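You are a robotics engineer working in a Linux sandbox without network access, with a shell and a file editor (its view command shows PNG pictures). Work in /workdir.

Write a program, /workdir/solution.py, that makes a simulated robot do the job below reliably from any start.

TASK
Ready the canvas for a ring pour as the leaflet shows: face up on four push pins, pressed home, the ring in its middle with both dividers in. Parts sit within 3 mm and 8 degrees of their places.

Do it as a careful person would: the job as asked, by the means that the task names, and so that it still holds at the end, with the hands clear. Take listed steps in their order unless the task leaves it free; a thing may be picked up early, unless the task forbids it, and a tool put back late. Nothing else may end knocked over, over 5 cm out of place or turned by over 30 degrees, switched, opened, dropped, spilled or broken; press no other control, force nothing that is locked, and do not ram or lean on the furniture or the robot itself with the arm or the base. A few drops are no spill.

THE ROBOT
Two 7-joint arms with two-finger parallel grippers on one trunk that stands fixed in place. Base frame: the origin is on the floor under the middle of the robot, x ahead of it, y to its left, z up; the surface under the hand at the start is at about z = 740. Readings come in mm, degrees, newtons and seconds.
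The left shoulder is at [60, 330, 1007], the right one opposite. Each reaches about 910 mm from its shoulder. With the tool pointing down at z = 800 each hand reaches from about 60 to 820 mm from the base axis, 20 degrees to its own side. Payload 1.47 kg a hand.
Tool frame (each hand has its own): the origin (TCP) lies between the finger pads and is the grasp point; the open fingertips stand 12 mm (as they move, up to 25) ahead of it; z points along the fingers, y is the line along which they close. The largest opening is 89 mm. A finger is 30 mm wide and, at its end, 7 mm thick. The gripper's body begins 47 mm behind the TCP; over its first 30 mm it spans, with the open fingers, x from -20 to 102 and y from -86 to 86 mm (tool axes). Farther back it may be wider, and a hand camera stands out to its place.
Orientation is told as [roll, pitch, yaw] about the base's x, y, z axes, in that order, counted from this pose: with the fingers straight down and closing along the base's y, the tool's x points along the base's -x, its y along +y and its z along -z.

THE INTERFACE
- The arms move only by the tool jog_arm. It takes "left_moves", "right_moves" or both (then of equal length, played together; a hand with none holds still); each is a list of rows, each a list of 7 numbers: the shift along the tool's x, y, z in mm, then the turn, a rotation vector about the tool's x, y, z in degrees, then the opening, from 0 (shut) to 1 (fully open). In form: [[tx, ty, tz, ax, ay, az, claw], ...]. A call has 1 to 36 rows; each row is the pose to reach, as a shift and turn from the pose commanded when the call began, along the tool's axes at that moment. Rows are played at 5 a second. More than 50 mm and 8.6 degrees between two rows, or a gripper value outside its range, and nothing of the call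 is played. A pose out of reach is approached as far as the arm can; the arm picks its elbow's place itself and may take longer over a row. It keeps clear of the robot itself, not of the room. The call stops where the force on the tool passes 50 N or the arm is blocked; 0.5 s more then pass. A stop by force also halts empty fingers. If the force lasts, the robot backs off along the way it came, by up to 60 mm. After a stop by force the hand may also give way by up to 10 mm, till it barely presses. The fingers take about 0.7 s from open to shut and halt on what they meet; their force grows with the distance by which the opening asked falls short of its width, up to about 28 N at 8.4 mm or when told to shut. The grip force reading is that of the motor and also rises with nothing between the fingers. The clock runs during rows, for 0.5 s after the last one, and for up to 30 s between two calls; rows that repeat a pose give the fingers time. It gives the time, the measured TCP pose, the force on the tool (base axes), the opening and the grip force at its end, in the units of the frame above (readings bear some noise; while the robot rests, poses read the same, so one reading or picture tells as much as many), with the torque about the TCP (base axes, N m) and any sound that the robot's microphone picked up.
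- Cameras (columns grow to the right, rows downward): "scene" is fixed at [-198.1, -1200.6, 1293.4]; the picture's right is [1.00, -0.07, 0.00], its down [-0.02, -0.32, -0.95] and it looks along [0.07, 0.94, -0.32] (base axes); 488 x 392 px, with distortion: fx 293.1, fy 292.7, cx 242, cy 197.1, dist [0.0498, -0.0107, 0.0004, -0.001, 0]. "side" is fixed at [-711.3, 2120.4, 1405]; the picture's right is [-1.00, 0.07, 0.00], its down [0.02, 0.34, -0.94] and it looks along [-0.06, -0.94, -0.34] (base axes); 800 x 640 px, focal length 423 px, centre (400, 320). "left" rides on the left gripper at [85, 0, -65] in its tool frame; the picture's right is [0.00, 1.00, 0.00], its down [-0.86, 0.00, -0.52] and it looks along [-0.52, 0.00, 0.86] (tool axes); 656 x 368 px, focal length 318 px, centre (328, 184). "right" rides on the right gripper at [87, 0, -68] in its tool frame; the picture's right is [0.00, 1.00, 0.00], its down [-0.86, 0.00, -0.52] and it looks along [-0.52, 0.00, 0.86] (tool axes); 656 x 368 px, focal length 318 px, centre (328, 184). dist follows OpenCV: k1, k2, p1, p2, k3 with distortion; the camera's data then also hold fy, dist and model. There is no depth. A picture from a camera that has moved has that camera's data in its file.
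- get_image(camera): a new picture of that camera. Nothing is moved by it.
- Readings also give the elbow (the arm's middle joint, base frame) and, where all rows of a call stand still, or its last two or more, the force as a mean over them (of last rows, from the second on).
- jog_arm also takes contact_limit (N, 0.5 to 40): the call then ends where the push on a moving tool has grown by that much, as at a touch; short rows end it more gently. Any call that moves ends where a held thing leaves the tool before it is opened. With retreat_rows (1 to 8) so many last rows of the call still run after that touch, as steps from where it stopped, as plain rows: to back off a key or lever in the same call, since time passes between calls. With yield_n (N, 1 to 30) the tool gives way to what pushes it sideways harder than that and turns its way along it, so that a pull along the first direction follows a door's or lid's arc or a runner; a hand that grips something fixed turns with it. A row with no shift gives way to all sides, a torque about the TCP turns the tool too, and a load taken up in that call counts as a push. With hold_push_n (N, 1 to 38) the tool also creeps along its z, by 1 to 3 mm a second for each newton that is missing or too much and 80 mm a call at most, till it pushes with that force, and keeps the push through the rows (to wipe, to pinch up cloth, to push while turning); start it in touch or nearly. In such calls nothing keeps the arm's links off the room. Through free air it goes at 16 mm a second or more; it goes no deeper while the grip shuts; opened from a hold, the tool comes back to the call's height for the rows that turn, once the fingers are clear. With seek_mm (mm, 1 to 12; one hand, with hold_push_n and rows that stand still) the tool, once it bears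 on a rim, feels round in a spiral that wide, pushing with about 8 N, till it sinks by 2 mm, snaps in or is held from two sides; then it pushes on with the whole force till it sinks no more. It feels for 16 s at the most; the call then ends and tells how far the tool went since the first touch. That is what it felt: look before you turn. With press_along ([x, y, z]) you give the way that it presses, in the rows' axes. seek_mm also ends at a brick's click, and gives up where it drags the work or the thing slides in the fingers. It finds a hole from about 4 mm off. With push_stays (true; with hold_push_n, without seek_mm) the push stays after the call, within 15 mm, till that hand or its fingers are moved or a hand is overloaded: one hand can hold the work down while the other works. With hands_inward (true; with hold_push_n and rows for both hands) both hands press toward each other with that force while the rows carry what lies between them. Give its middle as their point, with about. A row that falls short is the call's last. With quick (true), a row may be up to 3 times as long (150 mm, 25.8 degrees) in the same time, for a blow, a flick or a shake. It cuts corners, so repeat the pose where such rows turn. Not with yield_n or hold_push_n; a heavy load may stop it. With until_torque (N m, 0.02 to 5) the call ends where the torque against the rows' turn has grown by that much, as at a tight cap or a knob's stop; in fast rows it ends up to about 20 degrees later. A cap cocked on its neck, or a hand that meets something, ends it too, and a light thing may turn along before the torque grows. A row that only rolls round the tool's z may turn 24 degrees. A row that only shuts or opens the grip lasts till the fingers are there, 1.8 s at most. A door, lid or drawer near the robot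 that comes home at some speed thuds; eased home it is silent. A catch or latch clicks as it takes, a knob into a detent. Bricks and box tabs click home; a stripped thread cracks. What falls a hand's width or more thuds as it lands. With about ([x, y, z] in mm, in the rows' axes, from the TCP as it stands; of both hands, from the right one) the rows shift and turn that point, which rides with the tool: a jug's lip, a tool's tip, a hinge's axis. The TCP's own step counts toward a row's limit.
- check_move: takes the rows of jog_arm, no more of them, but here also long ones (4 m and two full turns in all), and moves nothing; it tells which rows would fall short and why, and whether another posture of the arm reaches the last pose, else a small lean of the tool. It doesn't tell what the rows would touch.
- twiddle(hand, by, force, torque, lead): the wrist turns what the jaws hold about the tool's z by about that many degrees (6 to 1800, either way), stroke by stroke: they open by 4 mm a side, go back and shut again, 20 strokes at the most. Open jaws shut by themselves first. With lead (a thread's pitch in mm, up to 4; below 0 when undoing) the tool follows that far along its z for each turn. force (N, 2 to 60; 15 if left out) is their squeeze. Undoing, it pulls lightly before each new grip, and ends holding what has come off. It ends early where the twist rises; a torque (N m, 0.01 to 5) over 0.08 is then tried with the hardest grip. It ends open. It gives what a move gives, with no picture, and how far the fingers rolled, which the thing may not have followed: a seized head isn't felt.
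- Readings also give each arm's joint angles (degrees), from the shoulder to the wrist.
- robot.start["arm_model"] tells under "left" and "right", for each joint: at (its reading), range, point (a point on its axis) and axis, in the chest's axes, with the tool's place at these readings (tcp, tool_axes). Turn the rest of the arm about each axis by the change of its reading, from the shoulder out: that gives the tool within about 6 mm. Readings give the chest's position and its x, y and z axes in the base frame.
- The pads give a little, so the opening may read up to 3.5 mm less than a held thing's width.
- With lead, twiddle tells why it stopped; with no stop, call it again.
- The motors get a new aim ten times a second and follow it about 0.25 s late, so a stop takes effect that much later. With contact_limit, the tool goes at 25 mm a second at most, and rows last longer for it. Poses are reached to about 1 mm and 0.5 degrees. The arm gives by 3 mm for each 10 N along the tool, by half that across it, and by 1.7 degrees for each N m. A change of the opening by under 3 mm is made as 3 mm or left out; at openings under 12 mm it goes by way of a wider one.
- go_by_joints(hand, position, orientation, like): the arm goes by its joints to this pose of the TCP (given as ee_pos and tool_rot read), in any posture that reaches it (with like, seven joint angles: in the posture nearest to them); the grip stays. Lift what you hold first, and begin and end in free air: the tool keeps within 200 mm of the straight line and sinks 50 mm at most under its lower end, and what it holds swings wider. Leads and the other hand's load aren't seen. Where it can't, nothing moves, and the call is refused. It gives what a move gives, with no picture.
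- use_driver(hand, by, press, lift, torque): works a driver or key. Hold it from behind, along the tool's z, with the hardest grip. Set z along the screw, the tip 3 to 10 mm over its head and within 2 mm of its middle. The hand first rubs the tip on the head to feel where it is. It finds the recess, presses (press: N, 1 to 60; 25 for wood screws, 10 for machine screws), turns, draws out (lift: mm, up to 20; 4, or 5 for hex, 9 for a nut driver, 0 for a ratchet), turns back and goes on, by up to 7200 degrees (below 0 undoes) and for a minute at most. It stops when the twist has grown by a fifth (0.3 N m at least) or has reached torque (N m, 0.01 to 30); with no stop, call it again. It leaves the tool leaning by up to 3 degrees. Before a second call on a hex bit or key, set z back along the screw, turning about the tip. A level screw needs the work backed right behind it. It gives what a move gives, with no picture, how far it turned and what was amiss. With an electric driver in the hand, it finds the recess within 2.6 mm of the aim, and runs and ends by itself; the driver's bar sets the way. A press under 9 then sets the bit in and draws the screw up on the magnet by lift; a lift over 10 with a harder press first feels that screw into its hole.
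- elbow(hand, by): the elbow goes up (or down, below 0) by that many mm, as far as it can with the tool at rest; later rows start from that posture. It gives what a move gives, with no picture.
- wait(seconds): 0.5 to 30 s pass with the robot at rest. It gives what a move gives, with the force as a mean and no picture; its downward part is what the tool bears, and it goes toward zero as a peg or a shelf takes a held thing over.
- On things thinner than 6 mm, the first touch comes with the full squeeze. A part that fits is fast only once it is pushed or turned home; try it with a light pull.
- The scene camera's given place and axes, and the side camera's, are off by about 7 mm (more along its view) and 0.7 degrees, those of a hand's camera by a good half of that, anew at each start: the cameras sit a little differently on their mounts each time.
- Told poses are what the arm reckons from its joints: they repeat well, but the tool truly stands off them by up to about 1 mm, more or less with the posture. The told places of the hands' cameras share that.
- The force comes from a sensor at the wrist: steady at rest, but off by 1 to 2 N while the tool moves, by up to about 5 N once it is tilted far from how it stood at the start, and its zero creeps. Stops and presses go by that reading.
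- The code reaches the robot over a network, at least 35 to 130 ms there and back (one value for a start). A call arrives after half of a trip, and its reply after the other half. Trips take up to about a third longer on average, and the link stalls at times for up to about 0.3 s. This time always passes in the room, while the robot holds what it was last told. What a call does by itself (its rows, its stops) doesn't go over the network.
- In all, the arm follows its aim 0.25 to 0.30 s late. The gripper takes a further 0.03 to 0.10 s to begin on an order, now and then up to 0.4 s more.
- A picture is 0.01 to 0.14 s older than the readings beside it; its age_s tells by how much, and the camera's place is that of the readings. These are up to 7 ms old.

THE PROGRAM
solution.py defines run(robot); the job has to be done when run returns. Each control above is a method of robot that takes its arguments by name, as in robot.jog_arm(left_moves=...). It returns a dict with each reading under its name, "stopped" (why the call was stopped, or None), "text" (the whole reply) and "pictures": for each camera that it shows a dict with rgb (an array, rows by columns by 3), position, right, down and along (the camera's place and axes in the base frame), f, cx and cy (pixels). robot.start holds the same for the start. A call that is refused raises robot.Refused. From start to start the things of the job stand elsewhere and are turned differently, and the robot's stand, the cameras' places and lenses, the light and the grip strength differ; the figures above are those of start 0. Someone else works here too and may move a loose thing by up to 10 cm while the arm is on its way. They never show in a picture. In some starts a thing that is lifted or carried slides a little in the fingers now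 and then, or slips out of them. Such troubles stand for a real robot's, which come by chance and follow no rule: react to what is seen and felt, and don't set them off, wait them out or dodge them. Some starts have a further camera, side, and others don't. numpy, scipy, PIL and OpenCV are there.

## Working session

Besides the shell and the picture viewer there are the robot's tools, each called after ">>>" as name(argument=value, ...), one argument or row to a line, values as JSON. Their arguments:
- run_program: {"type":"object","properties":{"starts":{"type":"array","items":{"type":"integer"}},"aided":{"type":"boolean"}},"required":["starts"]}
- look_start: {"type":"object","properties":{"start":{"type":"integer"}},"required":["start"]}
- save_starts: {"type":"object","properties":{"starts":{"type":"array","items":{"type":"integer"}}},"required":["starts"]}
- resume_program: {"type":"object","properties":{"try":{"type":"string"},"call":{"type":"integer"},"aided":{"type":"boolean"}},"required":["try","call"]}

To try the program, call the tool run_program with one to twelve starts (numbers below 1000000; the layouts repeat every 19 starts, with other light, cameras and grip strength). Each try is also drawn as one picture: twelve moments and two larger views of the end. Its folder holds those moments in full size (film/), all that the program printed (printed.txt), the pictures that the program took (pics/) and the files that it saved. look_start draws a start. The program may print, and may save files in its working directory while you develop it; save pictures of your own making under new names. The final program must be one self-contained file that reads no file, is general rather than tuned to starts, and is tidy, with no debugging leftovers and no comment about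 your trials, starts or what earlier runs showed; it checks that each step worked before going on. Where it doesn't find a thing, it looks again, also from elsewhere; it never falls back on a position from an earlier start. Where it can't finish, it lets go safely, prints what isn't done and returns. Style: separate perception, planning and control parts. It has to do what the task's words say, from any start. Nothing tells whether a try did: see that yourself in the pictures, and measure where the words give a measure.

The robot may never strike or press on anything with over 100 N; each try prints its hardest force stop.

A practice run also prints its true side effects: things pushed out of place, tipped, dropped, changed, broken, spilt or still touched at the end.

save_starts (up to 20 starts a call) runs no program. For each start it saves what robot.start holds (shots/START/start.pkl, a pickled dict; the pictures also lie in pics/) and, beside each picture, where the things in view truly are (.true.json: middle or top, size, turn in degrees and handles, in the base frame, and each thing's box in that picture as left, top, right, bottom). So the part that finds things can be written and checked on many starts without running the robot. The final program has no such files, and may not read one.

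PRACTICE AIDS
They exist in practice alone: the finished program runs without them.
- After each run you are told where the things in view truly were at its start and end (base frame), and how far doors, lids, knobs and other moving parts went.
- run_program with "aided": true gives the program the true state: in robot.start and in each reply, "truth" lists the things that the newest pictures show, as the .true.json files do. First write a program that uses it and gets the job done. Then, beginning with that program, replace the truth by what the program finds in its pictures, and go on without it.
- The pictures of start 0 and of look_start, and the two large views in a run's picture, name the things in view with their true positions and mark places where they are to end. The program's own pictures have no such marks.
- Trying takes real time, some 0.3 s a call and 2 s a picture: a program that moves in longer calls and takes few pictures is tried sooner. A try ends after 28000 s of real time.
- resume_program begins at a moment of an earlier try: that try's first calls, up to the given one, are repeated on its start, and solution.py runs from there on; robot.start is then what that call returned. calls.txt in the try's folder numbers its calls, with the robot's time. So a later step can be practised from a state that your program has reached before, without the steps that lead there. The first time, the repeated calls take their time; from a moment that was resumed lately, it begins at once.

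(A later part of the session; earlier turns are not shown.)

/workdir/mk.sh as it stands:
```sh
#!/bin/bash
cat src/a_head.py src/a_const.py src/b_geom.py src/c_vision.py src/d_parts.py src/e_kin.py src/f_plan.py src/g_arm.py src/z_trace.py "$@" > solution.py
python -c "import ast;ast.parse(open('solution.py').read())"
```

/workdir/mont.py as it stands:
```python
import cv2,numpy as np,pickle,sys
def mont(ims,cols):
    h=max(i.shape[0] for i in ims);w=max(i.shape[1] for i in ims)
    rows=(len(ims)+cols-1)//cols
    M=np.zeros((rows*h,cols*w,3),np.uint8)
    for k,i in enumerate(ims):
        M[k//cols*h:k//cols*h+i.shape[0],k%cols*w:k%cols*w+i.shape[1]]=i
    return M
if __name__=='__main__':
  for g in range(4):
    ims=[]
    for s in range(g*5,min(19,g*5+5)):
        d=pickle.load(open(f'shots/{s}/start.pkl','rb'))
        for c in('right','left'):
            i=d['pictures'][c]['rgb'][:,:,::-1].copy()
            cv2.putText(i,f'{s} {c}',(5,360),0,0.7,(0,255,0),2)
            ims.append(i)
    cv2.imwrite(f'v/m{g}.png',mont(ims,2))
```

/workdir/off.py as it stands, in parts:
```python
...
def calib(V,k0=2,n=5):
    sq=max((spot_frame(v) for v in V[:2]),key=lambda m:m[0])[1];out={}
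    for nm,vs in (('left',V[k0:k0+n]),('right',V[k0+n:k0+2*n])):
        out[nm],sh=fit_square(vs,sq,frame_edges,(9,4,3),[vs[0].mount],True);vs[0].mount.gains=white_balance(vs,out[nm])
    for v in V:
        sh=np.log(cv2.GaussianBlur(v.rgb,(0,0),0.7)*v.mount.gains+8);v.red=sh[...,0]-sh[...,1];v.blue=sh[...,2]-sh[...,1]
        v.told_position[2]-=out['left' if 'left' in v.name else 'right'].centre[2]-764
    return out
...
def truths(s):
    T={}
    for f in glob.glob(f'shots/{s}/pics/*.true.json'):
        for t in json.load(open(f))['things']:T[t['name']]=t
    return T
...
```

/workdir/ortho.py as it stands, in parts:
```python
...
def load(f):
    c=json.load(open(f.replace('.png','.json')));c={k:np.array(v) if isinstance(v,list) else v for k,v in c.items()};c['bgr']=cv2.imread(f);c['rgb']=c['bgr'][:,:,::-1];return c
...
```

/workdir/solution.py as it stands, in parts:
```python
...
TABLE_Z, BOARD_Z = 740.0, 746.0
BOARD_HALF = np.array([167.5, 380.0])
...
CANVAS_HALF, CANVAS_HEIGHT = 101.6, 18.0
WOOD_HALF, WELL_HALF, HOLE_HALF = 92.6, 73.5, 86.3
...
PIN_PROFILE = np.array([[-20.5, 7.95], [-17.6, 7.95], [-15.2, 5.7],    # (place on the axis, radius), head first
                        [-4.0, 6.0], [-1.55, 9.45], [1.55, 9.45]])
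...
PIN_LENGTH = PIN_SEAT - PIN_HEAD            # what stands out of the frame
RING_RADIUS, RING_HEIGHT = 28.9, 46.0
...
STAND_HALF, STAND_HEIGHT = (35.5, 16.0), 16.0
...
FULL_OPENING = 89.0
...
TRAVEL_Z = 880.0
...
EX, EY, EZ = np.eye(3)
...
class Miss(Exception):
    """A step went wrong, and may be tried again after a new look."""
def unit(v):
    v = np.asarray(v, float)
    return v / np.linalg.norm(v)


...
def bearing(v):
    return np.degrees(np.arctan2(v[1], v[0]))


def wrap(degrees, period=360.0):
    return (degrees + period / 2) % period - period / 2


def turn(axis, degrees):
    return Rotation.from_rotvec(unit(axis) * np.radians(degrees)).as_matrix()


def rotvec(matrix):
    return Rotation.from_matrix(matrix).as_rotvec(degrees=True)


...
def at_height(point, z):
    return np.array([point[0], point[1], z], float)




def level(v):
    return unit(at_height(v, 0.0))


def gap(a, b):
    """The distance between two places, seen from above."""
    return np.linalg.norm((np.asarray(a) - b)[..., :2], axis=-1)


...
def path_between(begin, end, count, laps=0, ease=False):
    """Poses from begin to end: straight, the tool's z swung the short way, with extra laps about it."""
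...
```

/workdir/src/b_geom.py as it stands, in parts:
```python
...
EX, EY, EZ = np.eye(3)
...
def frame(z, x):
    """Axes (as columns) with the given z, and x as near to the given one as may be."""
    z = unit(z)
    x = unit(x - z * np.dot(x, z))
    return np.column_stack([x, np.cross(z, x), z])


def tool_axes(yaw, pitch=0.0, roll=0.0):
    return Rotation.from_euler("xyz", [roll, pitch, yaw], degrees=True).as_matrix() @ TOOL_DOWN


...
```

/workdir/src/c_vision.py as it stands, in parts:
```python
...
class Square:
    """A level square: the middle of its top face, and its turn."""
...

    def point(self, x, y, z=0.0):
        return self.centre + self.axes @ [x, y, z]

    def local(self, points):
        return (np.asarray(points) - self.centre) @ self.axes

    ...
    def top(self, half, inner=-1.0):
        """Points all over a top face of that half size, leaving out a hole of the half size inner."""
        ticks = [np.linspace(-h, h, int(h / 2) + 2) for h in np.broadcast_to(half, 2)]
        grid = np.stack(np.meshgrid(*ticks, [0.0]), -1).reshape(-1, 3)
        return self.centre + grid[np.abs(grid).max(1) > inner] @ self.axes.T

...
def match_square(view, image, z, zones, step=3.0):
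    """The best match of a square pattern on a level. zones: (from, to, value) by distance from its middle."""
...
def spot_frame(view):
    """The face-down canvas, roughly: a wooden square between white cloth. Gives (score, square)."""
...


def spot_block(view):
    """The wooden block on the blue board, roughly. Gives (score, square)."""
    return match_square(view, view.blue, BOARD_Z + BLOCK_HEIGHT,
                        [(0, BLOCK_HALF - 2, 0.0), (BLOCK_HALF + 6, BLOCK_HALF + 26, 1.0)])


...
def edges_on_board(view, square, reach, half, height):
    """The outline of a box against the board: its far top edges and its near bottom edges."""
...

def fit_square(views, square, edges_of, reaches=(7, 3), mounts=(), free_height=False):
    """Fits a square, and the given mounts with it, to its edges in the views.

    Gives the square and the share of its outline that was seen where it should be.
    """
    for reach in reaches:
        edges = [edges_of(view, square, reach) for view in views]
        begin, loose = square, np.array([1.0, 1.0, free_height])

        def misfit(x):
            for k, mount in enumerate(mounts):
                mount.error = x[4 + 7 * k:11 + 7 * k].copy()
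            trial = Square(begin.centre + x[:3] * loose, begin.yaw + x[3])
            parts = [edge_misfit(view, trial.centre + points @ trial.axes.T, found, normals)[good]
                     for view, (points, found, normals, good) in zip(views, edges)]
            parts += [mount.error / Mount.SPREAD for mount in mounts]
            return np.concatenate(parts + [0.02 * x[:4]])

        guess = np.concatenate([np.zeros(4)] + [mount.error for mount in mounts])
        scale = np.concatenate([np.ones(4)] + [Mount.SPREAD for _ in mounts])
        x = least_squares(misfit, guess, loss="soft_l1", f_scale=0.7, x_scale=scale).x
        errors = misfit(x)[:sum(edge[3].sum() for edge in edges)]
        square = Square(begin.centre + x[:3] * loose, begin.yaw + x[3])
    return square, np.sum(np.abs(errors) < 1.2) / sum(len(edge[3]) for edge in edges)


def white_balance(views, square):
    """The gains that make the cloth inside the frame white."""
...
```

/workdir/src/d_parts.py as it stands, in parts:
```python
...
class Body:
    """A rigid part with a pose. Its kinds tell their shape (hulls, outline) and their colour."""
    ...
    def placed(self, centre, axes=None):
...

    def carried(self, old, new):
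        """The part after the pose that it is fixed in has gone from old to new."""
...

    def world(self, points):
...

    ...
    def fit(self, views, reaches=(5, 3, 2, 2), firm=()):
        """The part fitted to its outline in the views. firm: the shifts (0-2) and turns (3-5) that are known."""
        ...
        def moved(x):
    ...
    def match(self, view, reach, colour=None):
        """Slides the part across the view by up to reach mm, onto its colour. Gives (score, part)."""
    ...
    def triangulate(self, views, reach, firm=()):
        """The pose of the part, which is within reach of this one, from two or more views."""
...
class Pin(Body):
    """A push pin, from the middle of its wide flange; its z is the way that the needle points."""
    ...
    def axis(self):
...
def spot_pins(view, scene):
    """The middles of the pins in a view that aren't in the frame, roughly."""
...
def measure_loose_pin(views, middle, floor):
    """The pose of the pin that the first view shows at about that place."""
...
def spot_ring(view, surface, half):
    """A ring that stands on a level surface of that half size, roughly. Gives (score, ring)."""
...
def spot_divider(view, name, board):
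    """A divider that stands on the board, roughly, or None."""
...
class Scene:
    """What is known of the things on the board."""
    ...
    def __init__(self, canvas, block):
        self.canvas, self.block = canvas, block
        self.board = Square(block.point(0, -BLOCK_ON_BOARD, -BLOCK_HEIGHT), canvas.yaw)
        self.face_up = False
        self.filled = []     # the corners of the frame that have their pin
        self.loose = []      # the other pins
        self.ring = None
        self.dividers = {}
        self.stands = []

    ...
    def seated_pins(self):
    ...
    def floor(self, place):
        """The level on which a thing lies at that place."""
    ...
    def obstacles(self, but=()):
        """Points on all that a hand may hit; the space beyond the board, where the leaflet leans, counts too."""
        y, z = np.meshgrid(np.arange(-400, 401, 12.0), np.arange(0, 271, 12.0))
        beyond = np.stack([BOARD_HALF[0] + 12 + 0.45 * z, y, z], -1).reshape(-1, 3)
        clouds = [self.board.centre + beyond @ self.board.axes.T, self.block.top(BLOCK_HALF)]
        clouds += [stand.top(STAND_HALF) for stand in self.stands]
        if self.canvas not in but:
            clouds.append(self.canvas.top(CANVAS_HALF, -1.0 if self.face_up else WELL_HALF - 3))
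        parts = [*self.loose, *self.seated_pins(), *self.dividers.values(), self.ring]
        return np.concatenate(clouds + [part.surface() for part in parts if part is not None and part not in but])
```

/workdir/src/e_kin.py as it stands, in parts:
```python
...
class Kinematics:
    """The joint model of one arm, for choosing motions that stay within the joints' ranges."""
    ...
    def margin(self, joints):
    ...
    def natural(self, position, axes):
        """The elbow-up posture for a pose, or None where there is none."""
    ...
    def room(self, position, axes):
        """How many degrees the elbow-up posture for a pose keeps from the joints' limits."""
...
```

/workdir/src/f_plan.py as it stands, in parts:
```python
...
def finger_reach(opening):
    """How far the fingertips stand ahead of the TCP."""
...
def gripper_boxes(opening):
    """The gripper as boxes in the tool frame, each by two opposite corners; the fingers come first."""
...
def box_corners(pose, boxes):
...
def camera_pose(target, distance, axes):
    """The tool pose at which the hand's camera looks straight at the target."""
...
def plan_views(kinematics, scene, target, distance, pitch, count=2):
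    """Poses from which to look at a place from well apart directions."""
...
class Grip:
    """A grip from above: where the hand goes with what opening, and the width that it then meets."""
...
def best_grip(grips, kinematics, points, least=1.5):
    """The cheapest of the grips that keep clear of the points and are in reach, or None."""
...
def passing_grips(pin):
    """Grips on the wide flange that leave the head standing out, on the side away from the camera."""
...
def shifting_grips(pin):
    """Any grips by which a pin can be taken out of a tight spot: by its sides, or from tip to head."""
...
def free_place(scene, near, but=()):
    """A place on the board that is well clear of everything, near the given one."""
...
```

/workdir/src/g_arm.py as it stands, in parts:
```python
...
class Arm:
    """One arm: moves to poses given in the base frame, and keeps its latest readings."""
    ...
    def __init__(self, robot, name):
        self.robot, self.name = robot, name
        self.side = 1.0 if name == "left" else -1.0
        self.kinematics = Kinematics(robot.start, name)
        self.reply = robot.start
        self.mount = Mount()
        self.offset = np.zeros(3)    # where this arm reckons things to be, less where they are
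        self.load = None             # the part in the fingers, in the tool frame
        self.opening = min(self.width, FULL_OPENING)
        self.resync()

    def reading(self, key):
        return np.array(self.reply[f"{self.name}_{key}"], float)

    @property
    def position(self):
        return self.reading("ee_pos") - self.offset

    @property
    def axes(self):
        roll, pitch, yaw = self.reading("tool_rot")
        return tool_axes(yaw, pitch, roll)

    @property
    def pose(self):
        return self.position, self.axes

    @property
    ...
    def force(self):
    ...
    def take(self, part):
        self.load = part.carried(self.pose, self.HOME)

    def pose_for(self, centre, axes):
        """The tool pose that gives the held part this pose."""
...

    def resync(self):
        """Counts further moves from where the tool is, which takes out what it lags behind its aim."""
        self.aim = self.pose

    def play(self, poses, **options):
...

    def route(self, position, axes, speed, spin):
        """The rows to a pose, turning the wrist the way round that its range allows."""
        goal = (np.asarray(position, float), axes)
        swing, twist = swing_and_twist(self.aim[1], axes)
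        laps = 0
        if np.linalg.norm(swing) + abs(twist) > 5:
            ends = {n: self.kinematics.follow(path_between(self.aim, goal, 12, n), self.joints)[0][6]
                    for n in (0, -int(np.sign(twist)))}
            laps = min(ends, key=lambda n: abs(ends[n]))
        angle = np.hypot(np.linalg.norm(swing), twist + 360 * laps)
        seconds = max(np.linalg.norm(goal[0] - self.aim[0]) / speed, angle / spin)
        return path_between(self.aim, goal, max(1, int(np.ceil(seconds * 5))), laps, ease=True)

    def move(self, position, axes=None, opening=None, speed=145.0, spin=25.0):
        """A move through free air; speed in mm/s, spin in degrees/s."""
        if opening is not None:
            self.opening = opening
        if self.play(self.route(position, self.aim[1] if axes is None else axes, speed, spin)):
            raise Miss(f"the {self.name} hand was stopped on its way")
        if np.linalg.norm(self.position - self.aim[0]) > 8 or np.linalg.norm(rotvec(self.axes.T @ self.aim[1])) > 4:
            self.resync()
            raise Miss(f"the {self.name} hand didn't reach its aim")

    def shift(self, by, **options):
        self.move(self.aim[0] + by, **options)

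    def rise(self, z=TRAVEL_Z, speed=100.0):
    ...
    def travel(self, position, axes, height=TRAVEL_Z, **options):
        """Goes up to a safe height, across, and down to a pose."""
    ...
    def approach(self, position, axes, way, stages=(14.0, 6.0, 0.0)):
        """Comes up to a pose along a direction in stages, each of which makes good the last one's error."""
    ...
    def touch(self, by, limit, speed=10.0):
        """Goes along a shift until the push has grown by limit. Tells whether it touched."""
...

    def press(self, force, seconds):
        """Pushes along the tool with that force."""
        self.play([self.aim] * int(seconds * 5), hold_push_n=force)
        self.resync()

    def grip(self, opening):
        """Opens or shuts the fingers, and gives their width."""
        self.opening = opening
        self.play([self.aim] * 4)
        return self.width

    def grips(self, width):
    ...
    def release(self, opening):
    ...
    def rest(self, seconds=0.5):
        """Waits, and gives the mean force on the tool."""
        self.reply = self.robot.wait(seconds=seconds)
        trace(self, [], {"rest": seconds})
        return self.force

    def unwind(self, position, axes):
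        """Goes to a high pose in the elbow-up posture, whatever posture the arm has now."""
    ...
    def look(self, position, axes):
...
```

```bash
cd /workdir; cat > t12.py <<'E'
from off import *
for s in range(19):
    T=truths(s); st=pickle.load(open(f'shots/{s}/start.pkl','rb'))
    c=np.array(T['primed canvas']['centre']); c[2]=746
    L,R=Kinematics(st,'left'),Kinematics(st,'right')
    out=[]
    def ax(pitch,side): return frame(np.array([0,-np.cos(np.radians(pitch)),-np.sin(np.radians(pitch))]),side*EX)
    for pitch,side,y,z in ((0,1,100,100),(15,1,100,100),(25,1,100,125),(90,1,0,240),(90,-1,0,240),(12,-1,100,75),(42,-1,110,45)):
        q=L.natural(c+[0,y,z],ax(pitch,side))
        out.append('None' if q is None else f"{L.margin(q):3.0f}[{q[3]:3.0f} {q[4]:3.0f} {q[5]:3.0f} {q[6]:4.0f}]")
    ring=np.array(T['pouring ring']['centre'])-c if 'pouring ring' in T else None
    print(s,c[:2],T['primed canvas']['yaw'],ring,*out,int(R.room(c+[0,-87,70],tool_axes(180,0,0))))
print(L.limits)
E
python t12.py
```

```text
0 [422. -10.] -90.0 [-135. -203.   23.]  44[137  92  96  -77]  40[141  89  78  -68]  37[144  84  66  -57]  72[109   0  67   43]  39[109  -0  67 -136]  42[139  91  81  107]  39[142  82  46  124] 44
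1 [472.  90.] -90.0 [-132. -242.   23.]  56[125  77  98  -72]  51[130  74  84  -65]  48[133  70  76  -57]  68[113   0  66   30]  25[113  -0  66 -150]  54[127  74  84  111]  47[134  65  53  126] 67
2 [472.  40.] -90.0 [-108. -265.   23.]  54[127  84  96  -72]  50[131  81  81  -65]  47[134  76  71  -56]  74[107   0  67   35]  31[107  -1  67 -144]  52[129  81  81  111]  47[134  70  49  127] 60
3 [465. -21.] -89.0 [  -6. -316.   23.]  52[129  92  93  -73]  48[133  89  77  -65]  46[135  84  66  -55]  82[ 99   1  69   41]  37[ 99  -2  69 -138]  50[131  90  78  111]  46[134  77  44  129] 51
4 [465.  82.] -91.0 [-141. -242.   23.]  55[126  78  98  -72]  50[131  76  84  -66]  47[134  71  75  -57]  68[113   0  66   31]  26[113  -0  66 -149]  52[129  75  84  110]  45[136  66  53  125] 64
5 [472. -60.] -90.0 [ -39. -219.   23.]  54[127  97  90  -72]  51[130  94  73  -64]  49[132  88  63  -53]  91[ 90   1  71   43]  41[ 90  -3  71 -134]  53[128  94  75  112]  44[130  79  40  131] 48
6 [ 516. -128.] -89.0 [  42. -350.   23.]  66[115 102  82  -67]  63[118  97  66  -59]  62[119  90  56  -48]  64[ 61   3  81   44]  44[ 61  -9  82 -131]  59[116  96  66  116]  33[117  69  30  142] 53
7 [470.   2.] -90.0 [-125. -177.   23.]  53[128  89  94  -72]  49[132  86  78  -65]  47[134  81  68  -55]  79[102   0  68   38]  35[102  -1  68 -140]  51[130  86  79  111]  47[134  74  46  128] 54
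8 [414. -71.] -90.0 [-111. -248.   23.]  43[138 101  92  -77]  40[141  99  74  -68]  39[142  93  61  -56]  82[ 99   1  69   48]  45[ 99  -2  69 -130]  42[139 100  78  107]  41[140  89  41  126] 36
9 [513.  -3.] -90.0 [  22. -322.   23.]  62[119  89  91  -68]  58[123  85  77  -61]  56[125  79  68  -52]  89[ 92   1  71   36]  34[ 92  -3  71 -141]  60[121  84  76  115]  42[125  68  44  133] 63
10 [ 466. -101.] -90.0 [ -51. -272.   23.]  54[127 102  87  -72]  51[130  99  70  -64]  50[131  92  59  -53]  86[ 83   2  74   46]  45[ 83  -5  74 -130]  53[128  99  72  111]  43[128  82  36  132] 44
11 [ 463. -163.] -90.0 [-139. -257.   23.]  57[124 110  82  -71]  56[125 105  64  -63]  55[126  98  53  -52]  69[ 66   3  80   49]  50[ 65  -8  80 -125]  57[124 106  67  112]  39[123  83  28  136] 40
12 [422. -10.] -90.0 [ -85. -285.   23.]  44[137  92  96  -77]  40[141  89  78  -68]  38[143  84  66  -57]  73[108   0  67   43]  38[109  -0  67 -137]  42[139  91  81  107]  39[142  82  46  124] 44
13 [472. -60.] -90.0 [  70. -336.   23.]  54[127  97  90  -72]  51[130  94  73  -64]  49[132  88  63  -53]  91[ 90   1  71   43]  41[ 90  -3  71 -134]  53[128  94  75  112]  44[130  79  40  131] 48
14 [468. -75.] -89.0 [ 124. -252.   23.]  53[128  99  89  -72]  50[131  96  72  -64]  49[132  90  61  -53]  91[ 88   1  72   44]  42[ 88  -4  72 -133]  52[129  96  74  111]  44[130  81  39  131] 46
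15 [461.  85.] -90.0 [-111. -279.   23.]  54[127  78  98  -73]  49[132  75  84  -66]  46[135  71  75  -57]  66[115  -0  66   31]  26[115   0  66 -149]  51[130  75  84  110]  44[137  66  53  125] 64
16 [472. -60.] -90.0 [ -34. -182.   23.]  54[127  97  90  -72]  51[130  94  73  -64]  49[132  88  63  -53]  91[ 90   1  71   43]  41[ 90  -3  71 -134]  53[128  94  75  112]  44[130  79  40  131] 48
17 [422. -10.] -90.0 [ -53. -299.   23.]  44[137  92  96  -77]  40[141  89  78  -68]  38[143  84  66  -57]  72[109   0  67   43]  39[108  -0  67 -136]  42[139  91  81  107]  39[142  82  46  124] 44
18 [472.  90.] -90.0 [  98. -330.   23.]  57[124  77  98  -72]  51[130  74  84  -65]  48[133  70  76  -57]  68[113   0  66   30]  25[113  -0  66 -150]  54[127  74  84  111]  47[134  65  53  126] 67
[[-175.  175.]
 [-116.  118.]
 [-175.  175.]
 [  -3.  181.]
 [-175.  175.]
 [ -95.  178.]
 [-175.  175.]]
```

```bash
cd /workdir; python - <<'E'
import re
s=open('src/g_arm.py').read()
a=s.index('    def resync(self):'); b=s.index('    def route(')
s=s[:a]+'''    def steered(self, position, axes):
        """The aim that brings the tool to a pose, given how it lags behind its present aim."""
        return position + self.aim[0] - self.position, self.aim[1] @ self.axes.T @ axes

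    def listen(self, reply):
        self.reply = reply
        self.snapped |= "snap" in reply["text"].partition("heard")[2]

    def play(self, poses, **options):
        """Runs through poses, one a row; a third entry of a pose is its opening. Tells if it was stopped."""
        while poses:
            origin, axes = self.aim
            rows = []
            for pose in poses[:self.MAX_ROWS]:
                spin = rotvec(axes.T @ pose[1])
                if np.linalg.norm(spin) > 150:
                    break
                if len(pose) > 2:
                    self.opening = pose[2]
                claw = float(np.clip(self.opening / FULL_OPENING, 0, 1))
                rows.append([float(v) for v in (*(axes.T @ (pose[0] - origin)), *spin, claw)])
            self.listen(self.robot.jog_arm(**{f"{self.name}_moves": rows}, **options))
            trace(self, rows, options)
            if self.reply["stopped"]:
                self.aim = (self.position, axes) if "contact_limit" in options else self.pose
                return True
            self.aim, poses = tuple(poses[len(rows) - 1][:2]), poses[len(rows):]
        return False

    def follow(self, poses):
        """Runs through poses in free air."""
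        if self.play(poses):
            raise Miss(f"the {self.name} hand was stopped on its way")
        if np.linalg.norm(self.position - self.aim[0]) > 12 or np.linalg.norm(rotvec(self.axes.T @ self.aim[1])) > 5:
            self.aim = self.pose
            raise Miss(f"the {self.name} hand didn't reach its aim")

'''+s[b:]
a=s.index('        if self.play(self.route('); b=s.index('    def shift(')
s=s[:a]+'''        self.follow(self.route(position, self.aim[1] if axes is None else axes, speed, spin))

'''+s[b:]
s=s.replace('''            self.resync()
            self.move(position - distance * way, axes, speed=60.0)
        self.resync()
''','''            self.move(*self.steered(position - distance * way, axes), speed=60.0)
''')
a=s.index('    def press('); b=s.index('    def grip(')
s=s[:a]+'''    def bear_down(self, position, axes, step):
        """One step down, which keeps the tool over a pose although the arm gives sideways under load."""
        aim, aim_axes = self.steered(position, axes)
        aim = at_height(0.2 * self.aim[0] + 0.8 * aim, self.aim[0][2] - step)
        if self.position[2] - self.aim[0][2] > 2.0:
            aim += 0.25 * step * level(self.kinematics.points[0] - position)
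        if self.play([(aim, path_between(self.aim, (aim, aim_axes), 4)[2][1])] * 2):
            raise Miss(f"the {self.name} hand was stopped as it pushed")

    def unload(self):
        """Takes the push off the tool, which stays where it is."""
        self.play(path_between(self.aim, self.pose, 6))

'''+s[b:]
s=s.replace("        self.resync()\n\n    def reading","        self.aim = self.pose         # the pose last commanded\n        self.snapped = False         # whether a snap has been heard\n\n    def reading")
s=s.replace("self.reply = self.robot.wait(seconds=seconds)","self.listen(self.robot.wait(seconds=seconds))")
s=s.replace("            self.resync()\n        except","            self.aim = self.pose\n        except")
open('src/g_arm.py','w').write(s)

s=open('src/c_vision.py').read()
s=s.replace('''def fit_square(views, square, edges_of, reaches=(7, 3), mounts=(), free_height=False):
    """Fits a square, and the given mounts with it, to its edges in the views.
''','''def fit_square(views, square, edges_of, reaches=(7, 3), mounts=(), loose=(1, 1, 0, 1)):
    """Fits a square, and the given mounts with it, to its edges in the views. loose: which of x, y, z, yaw.
''')
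s=s.replace("        begin, loose = square, np.array([1.0, 1.0, free_height])\n","        begin = square\n")
s=s.replace("trial = Square(begin.centre + x[:3] * loose, begin.yaw + x[3])","trial = begin.moved(x[:4] * loose)")
s=s.replace("square = Square(begin.centre + x[:3] * loose, begin.yaw + x[3])","square = begin.moved(x[:4] * loose)")
s=s.replace('''    def point(self, x, y, z=0.0):''','''    def moved(self, by):
        return Square(self.centre + by[:3], self.yaw + by[3])

    def point(self, x, y, z=0.0):''')
s=s.replace('''def spot_block(view):''','''def spot_face(view):
    """The face-up canvas, roughly: a plain white square on the blue board. Gives (score, square)."""
    return match_square(view, np.log(view.rgb[..., 0] + 8), BOARD_Z + PIN_LENGTH + CANVAS_HEIGHT,
                        [(55, CANVAS_HALF - 3, 1.0), (CANVAS_HALF + 4, CANVAS_HALF + 18, 0.0)])


def spot_block(view):''')
s=s.replace('''def fit_square(''','''def face_edges(view, square, reach):
    return edges_on_board(view, square, reach, CANVAS_HALF, CANVAS_HEIGHT)


def fit_square(''')
open('src/c_vision.py','w').write(s)
s=open('off.py').read().replace("[vs[0].mount],True)","[vs[0].mount],(1,1,1,1))");open('off.py','w').write(s)
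E
cat >> src/f_plan.py <<'E'
# ======================================================================================
# Planning: turning the canvas over
# ======================================================================================

LIFTED_TILT, LANDING_TILT, LEAVING_PITCH = 15.0, 12.0, 42.0
EDGE_DEPTH = 20.0    # how far the fingers reach over the canvas's edge


def bar_grips(canvas):
    """Grips across the right bar of the face-down canvas."""
    width = CANVAS_HALF - WELL_HALF
    return [Grip((at_height(canvas.point(along, width / 2 - CANVAS_HALF), BOARD_Z + 4.5 + finger_reach(width)),
                  tool_axes(canvas.yaw + 180)), opening, width, 0.3 * abs(along) + 0.2 * (48 - opening))
            for along in (0, -12, 12, -24, 24) for opening in (48.0, 42.0, 36.0)]


def turning_pose(place, tilt, spin, height):
    """The canvas's middle and axes with its held edge raised by tilt, and the other edge that high over place."""
    sine, cosine, back = np.sin(np.radians(tilt)), np.cos(np.radians(tilt)), CANVAS_HEIGHT / 2
    under = CANVAS_HALF * sine + (back * cosine if cosine > 0 else -(back + PIN_LENGTH) * cosine)
    return place.point(0, 0, height + under), turn(EZ, place.yaw + spin) @ turn(EX, tilt)


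def edge_grip(slab):
    """The pose for taking the left edge of the lifted canvas by its two faces."""
    position = slab.world([0, CANVAS_HALF - EDGE_DEPTH + finger_reach(CANVAS_HEIGHT), 0])
    return position, slab.axes @ frame(-EY, EX)


def lowering_poses(place):
    """Poses and openings with which the lower finger lets the held edge down while the far pins stand."""
    poses, span = [], CANVAS_HALF + HOLE_HALF + PIN_PROFILE[0, 1]
    for share in np.linspace(0, 1, 19):
        tilt, opening = LANDING_TILT * (1 - share), CANVAS_HEIGHT + 6 + 27 * share
        edge = place.point(0, CANVAS_HALF - span, 3 * share) + place.axes @ turn(EX, tilt) @ [0, span, PIN_LENGTH]
        hand = place.axes @ turn(EX, LANDING_TILT + (LEAVING_PITCH - LANDING_TILT) * share)
        poses.append((edge + hand @ [0, finger_reach(opening) - EDGE_DEPTH, opening / 2], hand @ frame(-EY, -EX), opening))
    return poses


def canvas_place(scene):
    """A free place for the face-up canvas, as near as may be to its first one."""
    points = scene.obstacles(but=[scene.canvas, *scene.seated_pins()])
    places = [Square(scene.home.point(x, y), scene.home.yaw) for x in range(-60, 21, 10) for y in range(-50, 21, 10)]
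    return max(places, key=lambda place: min(np.abs(place.local(points)[:, :2]).max(1).min() - CANVAS_HALF, 12)
               - 0.1 * gap(place.centre, scene.home.centre))


# ======================================================================================
# Planning: ring and dividers
# ======================================================================================

def ring_grips(ring):
    """Grips round the outside of the ring."""
    width = 2 * RING_RADIUS
    return [Grip((ring.centre + (finger_reach(width) - depth) * EZ, tool_axes(yaw)), opening, width,
                 0.01 * abs(yaw - 200) + 0.2 * (74 - opening) + 0.2 * (24 - depth))
            for yaw in range(60, 340, 15) for opening in (74.0, 68.0, 64.0) for depth in (24.0, 14.0)]


def easiest(arm, poses):
    """The one of the tool poses that leaves the joints most room and needs least turning."""
    return max(poses, key=lambda pose: min(arm.kinematics.room(*pose), 40)
               - 0.1 * np.linalg.norm(rotvec(pose[1] @ arm.axes.T)))


E
python - <<'E'
s=open('/workdir/src/d_parts.py').read()
s=s.replace('''        self.face_up = False
        self.filled = []     # the corners of the frame that have their pin
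''','''        self.home = Square(at_height(canvas.centre, BOARD_Z), canvas.yaw)
        self.face_up = False
        self.filled = []     # the corners of the frame that have their pin
''')
s=s.replace('''        if self.canvas not in but:
            clouds.append(self.canvas.top(CANVAS_HALF, -1.0 if self.face_up else WELL_HALF - 3))
        parts = [*self.loose, *self.seated_pins(), *self.dividers.values(), self.ring]
''','''        if self.canvas not in but:
            clouds.append(self.canvas.top(CANVAS_HALF, -1.0 if self.face_up else WELL_HALF - 3))
            clouds += [pin.surface() for pin in self.seated_pins()]
        parts = [*self.loose, *self.dividers.values(), self.ring]
''')
open('/workdir/src/d_parts.py','w').write(s)
s=open('/workdir/src/f_plan.py').read()
s=s.replace("but=[scene.canvas, *scene.seated_pins()]","but=[scene.canvas]")
open('/workdir/src/f_plan.py','w').write(s)
E
cat > src/h_job.py <<'E'
# ======================================================================================
# Control: both arms, and looking with them
# ======================================================================================

class Cell:
    """The two arms and what they know of the scene."""

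    def __init__(self, robot):
        self.left, self.right = self.arms = Arm(robot, "left"), Arm(robot, "right")
        self.scene = None

    def other(self, arm):
        return self.right if arm is self.left else self.left

    def park(self, arm, centre=None):
        """Takes an arm out of the other one's way."""
        centre = self.scene.board.centre if centre is None else centre
        if arm.side * (arm.position[1] - centre[1]) < 400 or arm.position[2] < 1000:
            arm.rise(950)
            arm.unwind(np.array([380.0, centre[1] + arm.side * 430, 1060.0]), tool_axes(180, 10))

    def overview(self, arm, centre, aside):
        """A picture from straight above a place to the arm's own side of centre."""
        arm.rise(950)
        arm.opening = FULL_OPENING
        arm.unwind(*camera_pose([max(centre[0] + 20, 440), centre[1] + arm.side * aside, BOARD_Z], 430, tool_axes(180, 31)))
        return arm.view()

    def overviews(self, arm, asides=(170, 290, 50, -120)):
        """Pictures of the board from above, from one place after another."""
        self.park(self.other(arm))
        for aside in asides:
            yield self.overview(arm, self.scene.board.centre, aside)

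    def close_views(self, arm, target, distance, pitch):
        self.park(self.other(arm))
        arm.rise(950 if self.scene.face_up else TRAVEL_Z)
        arm.opening = FULL_OPENING
        return [arm.look(*pose) for pose in plan_views(arm.kinematics, self.scene, target, distance, pitch)]

    def track_frame(self, views):
        """Brings the place of the face-down canvas up to date. Tells whether the views show it."""
        scene = self.scene
        square, share = fit_square(views, scene.canvas, frame_edges, (10, 4, 3))
        if share < 0.2:
            score, rough = spot_frame(views[0])
            if score < 0.65:
                return False
            rough.yaw = scene.canvas.yaw + wrap(rough.yaw - scene.canvas.yaw, 90)
            square, share = fit_square(views, rough, frame_edges, (10, 4, 3))
        log("frame", square.centre, square.yaw, share)
        if share >= 0.2:
            scene.canvas = square
        return share >= 0.2

    def measure_held(self, arm, views):
        """Measures anew how a part sits in the fingers, in which it may have slid or turned."""
        part = arm.held
        best = part.triangulate(views, 8)
        for angle in (-12, 12, -25, 25, -40, 40):
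            if best.support > 0.6:
                break
            spin = turn(arm.axes[:, 1], angle)
            turned = part.placed(part.middle + spin @ (part.centre - part.middle), spin @ part.axes)
            best = max(best, turned.triangulate(views, 14), key=lambda fit: fit.support)
        old = arm.load
        if best.support < 0.35:
            log("held? ", best.support)
            raise Miss(f"what the {arm.name} hand holds wasn't seen")
        arm.take(best)
        log("held", arm.name, arm.load.centre, arm.load.axes[:, 2], "change", arm.load.centre - old.centre, rotvec(arm.load.axes @ old.axes.T), round(best.support, 2))

    def free_hand(self, arm):
        """Opens a hand that holds nothing any longer, and draws it back."""
        arm.unload()
        arm.release(min(arm.width + 12, FULL_OPENING) if arm.opening < arm.width - 1 else arm.width)
        if arm.position[2] < 950:
            arm.shift(-45 * arm.axes[:, 2], speed=60.0)


# ======================================================================================
# Control: the steps of the job
# ======================================================================================

class Step:
    """A step of the job, which is tried anew after a miss."""

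    ATTEMPTS = 5
    what = ""

    def __init__(self, cell):
        self.cell, self.left, self.right = cell, cell.left, cell.right

    @property
    def scene(self):
        return self.cell.scene

    def attempt(self):
        raise NotImplementedError

    def set_down(self, arm):
        """Puts what a hand holds in a safe place."""
        raise NotImplementedError

    def recover(self):
        """Leaves both hands empty and clear of the things."""
        for arm in sorted(self.cell.arms, key=lambda arm: arm.holds):
            try:
                if arm.holds:
                    self.cell.park(self.cell.other(arm))
                    self.set_down(arm)
                else:
                    self.cell.free_hand(arm)
            except Miss as miss:
                log("MISS in recovery", miss)
                continue

    def perform(self):
        """Gives None once the step is done, else why its last attempt failed."""
        for _ in range(self.ATTEMPTS):
            try:
                if any(arm.load is not None for arm in self.cell.arms):
                    self.recover()
                return self.attempt()
            except Miss as miss:
                reason = str(miss)
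                log("MISS", miss); print("MISS", self.left.reply["time_s"], self.right.reply["time_s"], miss)
                self.recover()
        return reason


class Survey(Step):
    """Finds the canvas, measures on it how each hand's camera sits, and finds what stands round it."""

    ATTEMPTS = 3
    what = "finding the things"

    def find_canvas(self):
        for aside in (200, 300, 120):
            views = [self.cell.overview(arm, (420, 0), aside) for arm in self.cell.arms]
            score, rough = max((spot_frame(view) for view in views), key=lambda match: match[0])
            if score > 0.65:
                return rough
        raise Miss("the canvas wasn't found")

    def calibrate(self, rough):
        """Makes both arms and their cameras agree on where the canvas is, and gives it."""
        arms, pictures, own = self.cell.arms, [], []
        for arm in arms:
            self.cell.park(self.cell.other(arm), rough.centre)
            views = [arm.look(*camera_pose(rough.centre, 280, tool_axes(yaw * arm.side, pitch, roll * arm.side)))
                     for yaw, pitch, roll in ((40, 10, 0), (100, 0, 0), (180, 28, 0), (270, 10, 0), (180, 20, 25))]
            square, share = fit_square(views, rough, frame_edges, (9, 4, 3), [arm.mount], (1, 1, 1, 1))
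            log("calibrated", arm.name, square.centre, square.yaw, share, arm.mount.error)
            if share < 0.7:
                raise Miss("the canvas couldn't be measured")
            arm.mount.gains = white_balance(views, square)
            pictures.append(views)
            own.append(square)
        canvas = Square(at_height((own[0].centre + own[1].centre) / 2, rough.centre[2]), (own[0].yaw + own[1].yaw) / 2)
        if gap(own[0].centre, own[1].centre) > 6:
            raise Miss("the canvas has been moved")
        for arm, views in zip(arms, pictures):
            square, share = fit_square(views, canvas, frame_edges, (6, 3), [arm.mount], (1, 1, 1, 0))
            log("calibrated", arm.name, square.centre, square.yaw, share, arm.mount.error)
            arm.correct(square.centre - canvas.centre)
        return canvas

    def attempt(self):
        cell = self.cell
        for arm in cell.arms:
            arm.rise(1100)
        canvas = self.calibrate(self.find_canvas())
        pickle.dump([(a.offset,a.mount.error,a.mount.gains) for a in cell.arms]+[canvas.centre,canvas.yaw],open('cal.pkl','wb')) # DEBUG
        cell.park(self.right, canvas.centre)
        for aside in (230, 130, 330):
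            view = cell.overview(self.left, canvas.centre, aside)
            score, block = spot_block(view)
            if score > 0.8:
                break
        else:
            raise Miss("the board's block wasn't found")
        cell.scene = scene = Scene(canvas, fit_square([view], block, block_edges)[0])
        log("block", score, scene.block.centre, scene.block.yaw)
        for view in cell.overviews(self.right):
            score, ring = spot_ring(view, scene.board, BOARD_HALF)
            log("ring", score, ring.centre)
            scene.ring = scene.ring or (ring if score > 0.45 else None)
            for name in ("pink", "teal"):
                plate = scene.dividers.get(name) or spot_divider(view, name, scene.board)
                if plate:
                    log(name, plate.centre, plate.support)
                    scene.dividers[name] = plate
            if scene.ring and len(scene.dividers) == 2:
                break
        scene.stands = [Square(at_height(plate.centre, BOARD_Z + STAND_HEIGHT), bearing(plate.axes[:, 0]))
                        for plate in scene.dividers.values()]


class SetPin(Step):
    """The left hand picks a pin and passes it to the right one, which presses it into a corner."""

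    ATTEMPTS = 6

    def __init__(self, cell, corner):
        super().__init__(cell)
        self.corner = corner
        self.what = f"the pin at the {'far' if corner[0] > 0 else 'near'} {'left' if corner[1] > 0 else 'right'} corner"

    def attempt(self):
        if self.corner not in self.scene.filled:
            self.fetch()
            self.hand_over()
            self.insert()

    def find(self):
        """The loose pin that lies most freely, measured from close by."""
        scene = self.scene
        for view in self.cell.overviews(self.left):
            self.cell.track_frame([view])
            spots = spot_pins(view, scene)
            if spots:
                break
        else:
            raise Miss("no loose pin was found")
        log("spots", spots)
        scene.loose = []
        fixed = cKDTree(scene.obstacles()[:, :2])
        return self.study(max(spots, key=lambda a: min([fixed.query(a[:2])[0], 40]
                                                       + [gap(a, b) - 12 for b in spots if b is not a])))

    def study(self, spot):
        """Measures the pin at a place, and with it its neighbours and the block."""
        scene = self.scene
        views = self.cell.close_views(self.left, spot, 190, 15)
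        near = sorted((place for place in spot_pins(views[0], scene) if gap(place, spot) < 75), key=lambda p: gap(p, spot))
        scene.loose = [measure_loose_pin(views, place, scene.floor(place)) for place in near]
        for pin in scene.loose: log("pin", pin.centre, pin.axis, round(pin.support, 2))
        if not near or scene.loose[0].support < 0.4:
            raise Miss("a pin is no longer where it was seen")
        block, share = fit_square(views, scene.block, block_edges, (5, 3))
        log("block", block.centre, block.yaw, share)
        if share > 0.4:
            scene.block = block
        return scene.loose[0]

    def pick(self, pin, grip):
        """Takes a pin in the left hand, after a last look from just above it."""
        arm = self.left
        position, axes = grip.pose
        arm.travel(position + 40 * EZ, axes, opening=45.0)
        score, seen = pin.match(arm.view(), 12)
        log("last look", score, seen.centre - pin.centre)
        if score < 0.5 or np.linalg.norm(seen.centre - pin.centre) > 3.5:
            raise Miss("a pin has been moved")
        arm.descend(grip, 22.0)
        arm.grip(0.0)
        if not arm.grips(grip.width) and not arm.grips(2 * PIN_PROFILE[0, 1]):
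            raise Miss("the fingers missed a pin")
        arm.take(pin.placed(pin.centre - axes[:, 1] * ((pin.middle - arm.position) @ axes[:, 1]) * (grip.width < 25)))
        self.scene.loose.remove(pin)

    def set_down(self, arm):
        """Lays the held pin on a free part of the board, pointing away from the robot. Gives the place."""
        scene, pin = self.scene, arm.held
        place = free_place(scene, scene.board.point(30, 230 * arm.side))
        way = level(place - arm.kinematics.points[0])
        along = pin.axis @ arm.axes
        if abs(along[2]) > 0.7:
            axes = tool_axes(bearing(way) + 180, -45)
        else:
            axes = tool_axes(bearing(way) + 180 + np.degrees(np.arctan2(along[1], along[0])))
            if arm.kinematics.room(at_height(place, TRAVEL_Z), axes) < 10:
                axes = turn(EZ, 90) @ axes
        surface = arm.load.surface() @ axes.T
        lowest = min(surface[:, 2].min(), min(box[:, 2].min() for box in box_corners((0.0, axes), gripper_boxes(arm.width))))
        position = at_height(place - surface.mean(0), place[2] - lowest)
        arm.travel(position + 10 * EZ, axes)
        arm.touch(-14 * EZ, 3.0)
        arm.shift(0.5 * EZ)
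        arm.release(arm.width + 14)
        arm.rise()
        return place + PIN_RADIUS * EZ

    def fetch(self):
        """Brings a pin into the left hand, head free; one in a tight spot is first laid elsewhere."""
        arm, pin = self.left, self.find()
        for _ in range(3):
            points = self.scene.obstacles(but=[pin])
            grip = best_grip(passing_grips(pin), arm.kinematics, points)
            if grip:
                log("passing grip", grip.opening, grip.cost)
                return self.pick(pin, grip)
            grip = best_grip(shifting_grips(pin), arm.kinematics, points, least=0.3)
            if grip is None:
                break
            log("shifting grip", grip.opening, grip.width, grip.cost, (grip.pose[0] - pin.centre) @ pin.axes)
            self.pick(pin, grip)
            pin = self.study(self.set_down(arm))
        raise Miss("there is no room to grip a pin")

    def hand_over(self):
        """The right hand takes the pin by its head, low over the hollow of the frame."""
        giver, taker = self.left, self.right
        slant, under = unit([0, 1, -1]), unit([0, -1, -1])
        giver.take(Pin(giver.held.centre, frame(giver.held.axis, giver.axes[:, 2])))
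        giver.travel(*giver.pose_for(self.scene.canvas.point(0, 0, 75), frame(slant, under)), height=860)
        ahead = finger_reach(2 * PIN_RADIUS)
        taker.travel(giver.held.along(PIN_HEAD - ahead - 25), frame(slant, under), height=930, opening=32.0)
        self.cell.measure_held(giver, [giver.view(), taker.view()])
        pin = giver.held
        axes = frame(pin.axis, under)
        pads = np.concatenate(box_corners(giver.pose, gripper_boxes(giver.width)[[0, 4]]))
        depth = min(13.0, ((pads - pin.along(PIN_HEAD)) @ pin.axis).min() - 1.5)
        log("depth", depth)
        if depth < 5.0 or pin.axis @ slant < 0.8:
            raise Miss("the pin has slid in the fingers")
        taker.approach(pin.along(PIN_HEAD - ahead - 3), axes, pin.axis, (12.0, 5.0, 0.0))
        taker.touch(pin.along(PIN_HEAD - ahead + depth) - taker.position, 4.0, speed=15.0)
        taker.grip(0.0)
        if not taker.grips(2 * PIN_PROFILE[0, 1]):
            raise Miss("the right hand missed the pin's head")
        taker.take(Pin(pin.centre, frame(pin.axis, under)))
        giver.release(36.0)
        giver.shift(-50 * giver.axes[:, 2], speed=80.0)

    def over_hole(self, height, aside=(0, 0)):
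        """The right hand's pose that has the pin upright, with its tip that high over the hole."""
        return self.right.pose_for(self.scene.hole(self.corner) + [*aside, height + PIN_TIP], frame(-EZ, -EY))

    def measure(self):
        """Measures the frame and the held pin with both cameras. Gives the gap under the pin's flange."""
        arm, hole = self.right, self.scene.hole(self.corner)
        views = [arm.view(), self.left.view()]
        if not self.cell.track_frame(views) or gap(hole, self.scene.hole(self.corner)) > 15:
            raise Miss("the canvas has been moved")
        self.cell.measure_held(arm, views)
        arm.take(Pin(arm.held.centre, frame(arm.held.axis, arm.axes[:, 0])))
        return arm.held.along(PIN_SEAT)[2] - hole[2]

    def press(self, pose):
        """Pushes the pin straight down. Tells whether it went home."""
        arm, surface = self.right, self.scene.canvas.centre[2]
        arm.snapped, zero = False, arm.force[2]
        for _ in range(26):
            arm.bear_down(*pose, 1.8)
            push, depth = arm.force[2] - zero, surface - arm.held.along(PIN_TIP)[2]
            if arm.snapped or push > 32 or (push > 9 and depth < 2):
                break
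        log("pressed", push, depth, arm.snapped)
        arm.unload()
        return arm.snapped or (depth > 8 and self.measure() < 1.5)

    def insert(self):
        """Brings the needle into the hole under both cameras' eyes, and presses the pin home."""
        scene, arm, watcher = self.scene, self.right, self.left
        watcher.travel(*camera_pose(scene.hole(self.corner) + 25 * EZ, 215, tool_axes(-90, -38)), opening=FULL_OPENING)
        arm.travel(*self.over_hole(14), height=845)
        for aside in ((0, 0), (0, 0), (1.5, 0), (-1.5, 0), (0, 1.5), (0, -1.5)):
            self.measure()
            if arm.load.axis[2] < 0.85:
                raise Miss("the pin has turned in the fingers")
            arm.approach(*self.over_hole(2.5, aside), -EZ, (7.0, 3.0, 0.0))
            log("tip off", arm.held.along(PIN_TIP) - scene.hole(self.corner))
            if self.press(self.over_hole(0, aside)):
                break
            arm.shift(28 * EZ, speed=30.0)
        else:
            raise Miss("the pin didn't go home")
        scene.filled.append(self.corner)
        arm.release(32.0)
        arm.shift(45 * EZ, speed=60.0)


class TurnCanvas(Step):
    """The right hand lifts the canvas; the left one takes its edge, turns it over and stands it on its pins."""

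    what = "turning the canvas face up"

    def find(self):
        """Finds the canvas, whichever way up it lies."""
        scene = self.scene
        for view in self.cell.overviews(self.right, (0, 120, -100)):
            for face_up, spot, edges in ((False, spot_frame, frame_edges), (True, spot_face, face_edges)):
                score, rough = spot(view)
                square, share = fit_square([view], rough, edges, (8, 4, 3))
                log("canvas", face_up, score, square.centre, square.yaw, share)
                if score > 0.65 and share > 0.5:
                    scene.canvas, scene.face_up = square, face_up
                    return
        raise Miss("the canvas wasn't found lying flat")

    def lift(self, place):
        scene, arm = self.scene, self.right
        grip = best_grip(bar_grips(scene.canvas), arm.kinematics, scene.obstacles(but=[scene.canvas]))
        if grip is None:
            raise Miss("there is no room to grip the canvas")
        arm.travel(grip.pose[0] + 50 * EZ, grip.pose[1], opening=FULL_OPENING)
        seen = scene.canvas
        if not self.cell.track_frame([arm.view()]) or gap(seen.point(0, -HOLE_HALF), scene.canvas.point(0, -HOLE_HALF)) > 4:
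            raise Miss("the canvas has been moved")
        arm.descend(grip, 22.0)
        arm.grip(0.0)
        if not arm.grips(grip.width):
            raise Miss("the fingers missed the frame")
        arm.take(Body(seen.point(0, 0, -CANVAS_HEIGHT / 2), seen.axes))
        arm.shift(40 * EZ, speed=40.0)
        arm.move(*arm.pose_for(*turning_pose(place, LIFTED_TILT, 0, 45)), speed=40.0, spin=12.0)

    def hand_over(self):
        giver, taker = self.right, self.left
        position, axes = edge_grip(giver.held)
        taker.travel(position - 50 * axes[:, 2], axes, height=1000, opening=56.0)
        taker.view()
        if taker.touch(50 * axes[:, 2], 5.0, speed=25.0):
            raise Miss("a finger met the canvas's edge")
        taker.grip(0.0)
        if not taker.grips(CANVAS_HEIGHT):
            raise Miss("the left hand missed the canvas's edge")
        taker.take(giver.held)
        giver.release(44.0)
        giver.shift(-60 * giver.axes[:, 2], speed=60.0)
        self.cell.park(giver)

    def swing(self, arm, place, tilts, spin, heights):
        count = int(abs(tilts[1] - tilts[0]) / 3) + 2
        arm.follow([arm.pose_for(*turning_pose(place, tilt, spin, height))
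                    for tilt, height in np.linspace((tilts[0], heights[0]), (tilts[1], heights[1]), count)])

    def turn_over(self, place):
        """Lets the canvas hang, spins it half round and swings it out again, so that it can't twist in the grip."""
        arm = self.left
        self.swing(arm, place, (LIFTED_TILT, 90), 0, (45, 20))
        arm.move(*arm.pose_for(*turning_pose(place, 90, 180, 20)), spin=22.0)
        self.swing(arm, place, (90, 180 - LANDING_TILT), 180, (20, 14))

    def stand(self, place):
        arm, poses = self.left, lowering_poses(place)
        position, axes, opening = poses[0]
        arm.move(position, axes, speed=15.0)
        arm.release(opening)
        arm.follow(poses[1:])
        arm.shift(14 * place.axes[:, 1], speed=15.0)
        arm.shift(-60 * arm.axes[:, 2], speed=50.0)

    def set_down(self, arm):
        place = canvas_place(self.scene)
        if arm is self.right:
            arm.move(*arm.pose_for(*turning_pose(place, 0, 0, 25)), speed=40.0, spin=12.0)
            arm.touch(-32 * EZ, 4.0, speed=15.0)
            self.cell.free_hand(arm)
        else:
            self.stand(place)

    def attempt(self):
        self.find()
        if not self.scene.face_up:
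            place = canvas_place(self.scene)
            self.lift(place)
            self.hand_over()
            self.turn_over(place)
            self.stand(place)
            self.find()
        if not self.scene.face_up:
            raise Miss("the canvas lies face down")


E
python - <<'E'
s=open('/workdir/src/g_arm.py').read()
s=s.replace('''    @property
    def held(self):''','''    @property
    def holds(self):
        return self.load is not None and self.width > 0.5 * self.gripped

    @property
    def held(self):''')
s=s.replace('''        self.load = part.carried(self.pose, self.HOME)
''','''        self.load, self.gripped = part.carried(self.pose, self.HOME), self.width

    def correct(self, error):
        """Takes into account that the arm reckons things to be further by that much than they are."""
        self.offset, self.aim = self.offset + error, (self.aim[0] - error, self.aim[1])
''')
s=s.replace("        self.opening = min(self.width, FULL_OPENING)\n","        self.gripped = 0.0           # its width\n        self.opening = min(self.width, FULL_OPENING)\n")
s=s.replace('''    def bear_down(''','''    def descend(self, grip, height):
        """Lowers the open fingers to a grip, feeling their way for the last of that height."""
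        position, axes = grip.pose
        self.opening = grip.opening
        self.approach(position + height * EZ, axes, -EZ, (8.0, 0.0))
        self.touch(position - self.position, 4.0, speed=15.0)
        if self.position[2] > position[2] + 5:
            raise Miss("a finger came down on something")

    def bear_down(''')
open('/workdir/src/g_arm.py','w').write(s)
E
cat > src/z_trace.py <<'E'
import pickle, sys, types
np.set_printoptions(suppress=True, linewidth=200, precision=2)
_T = open('trace.txt', 'w')
def log(*a):
    print(*a, file=_T, flush=True)
def trace(arm, rows, options):
    r = arm.reply
    extra = [l for l in r['text'].split('\n') if not l.startswith(('left', 'right', 'chest', 'time_s'))]
    log(f"  [{r['time_s']:.1f}] {arm.name[0]} n{len(rows)} {options or ''} at", r[arm.name + '_ee_pos'], r[arm.name + '_tool_rot'], 'F', r[arm.name + '_ft_force'], 'T', r[arm.name + '_wrist_torque'],
          'w', r[arm.name + '_grip_width'], r[arm.name + '_grasp_force'], 'q', [int(v) for v in r[arm.name + '_joint angles']], 'lag', arm.position-arm.aim[0] if not rows else '', ' | '.join(extra))
def truth(robot, name, cam='scene'):
    r = robot.get_image(camera=cam)
    for t in r.get('truth', []):
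        if name in t['name']: log('   TRUTH', t['name'], t['centre'], t['yaw'], t['tilt'], t['foot_top_z'])
def _mod():
    m = types.ModuleType(Cell.__module__); m.__dict__.update(Cell.__init__.__globals__); sys.modules[Cell.__module__] = m
def checkpoint(cell, name):
    _mod(); keep = [(a.robot, a.reply) for a in cell.arms]
    cell.left.rest(); t = cell.left.reply['time_s']
    for a in cell.arms: a.robot = a.reply = None
    pickle.dump(cell, open(f'ck_{name}.pkl', 'wb'))
    for a, (r, p) in zip(cell.arms, keep): a.robot, a.reply = r, p
    log('CHECKPOINT', name, t)
def restore(robot, path):
    _mod(); cell = pickle.load(open(path, 'rb'))
    for a in cell.arms: a.robot, a.reply = robot, robot.start
    pickle.dump([(a.offset,a.mount.error,a.mount.gains) for a in cell.arms]+[cell.scene.canvas.centre,cell.scene.canvas.yaw],open('cal.pkl','wb'))
    return cell
E
cat > x1.py <<'E'
def run(robot):
    cell=Cell(robot)
    steps=[Survey(cell)]+[SetPin(cell,c) for c in Scene.CORNERS]+[TurnCanvas(cell)]
    for k,step in enumerate(steps):
        if k: checkpoint(cell,k)
        why=step.perform()
        if why: print('not done',step.what,why); break
    else: checkpoint(cell,len(steps))
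    for a in cell.arms: cell.park(a)
E
./mk.sh src/h_job.py x1.py; grep -n resync solution.py
```

```text
(no output)
```

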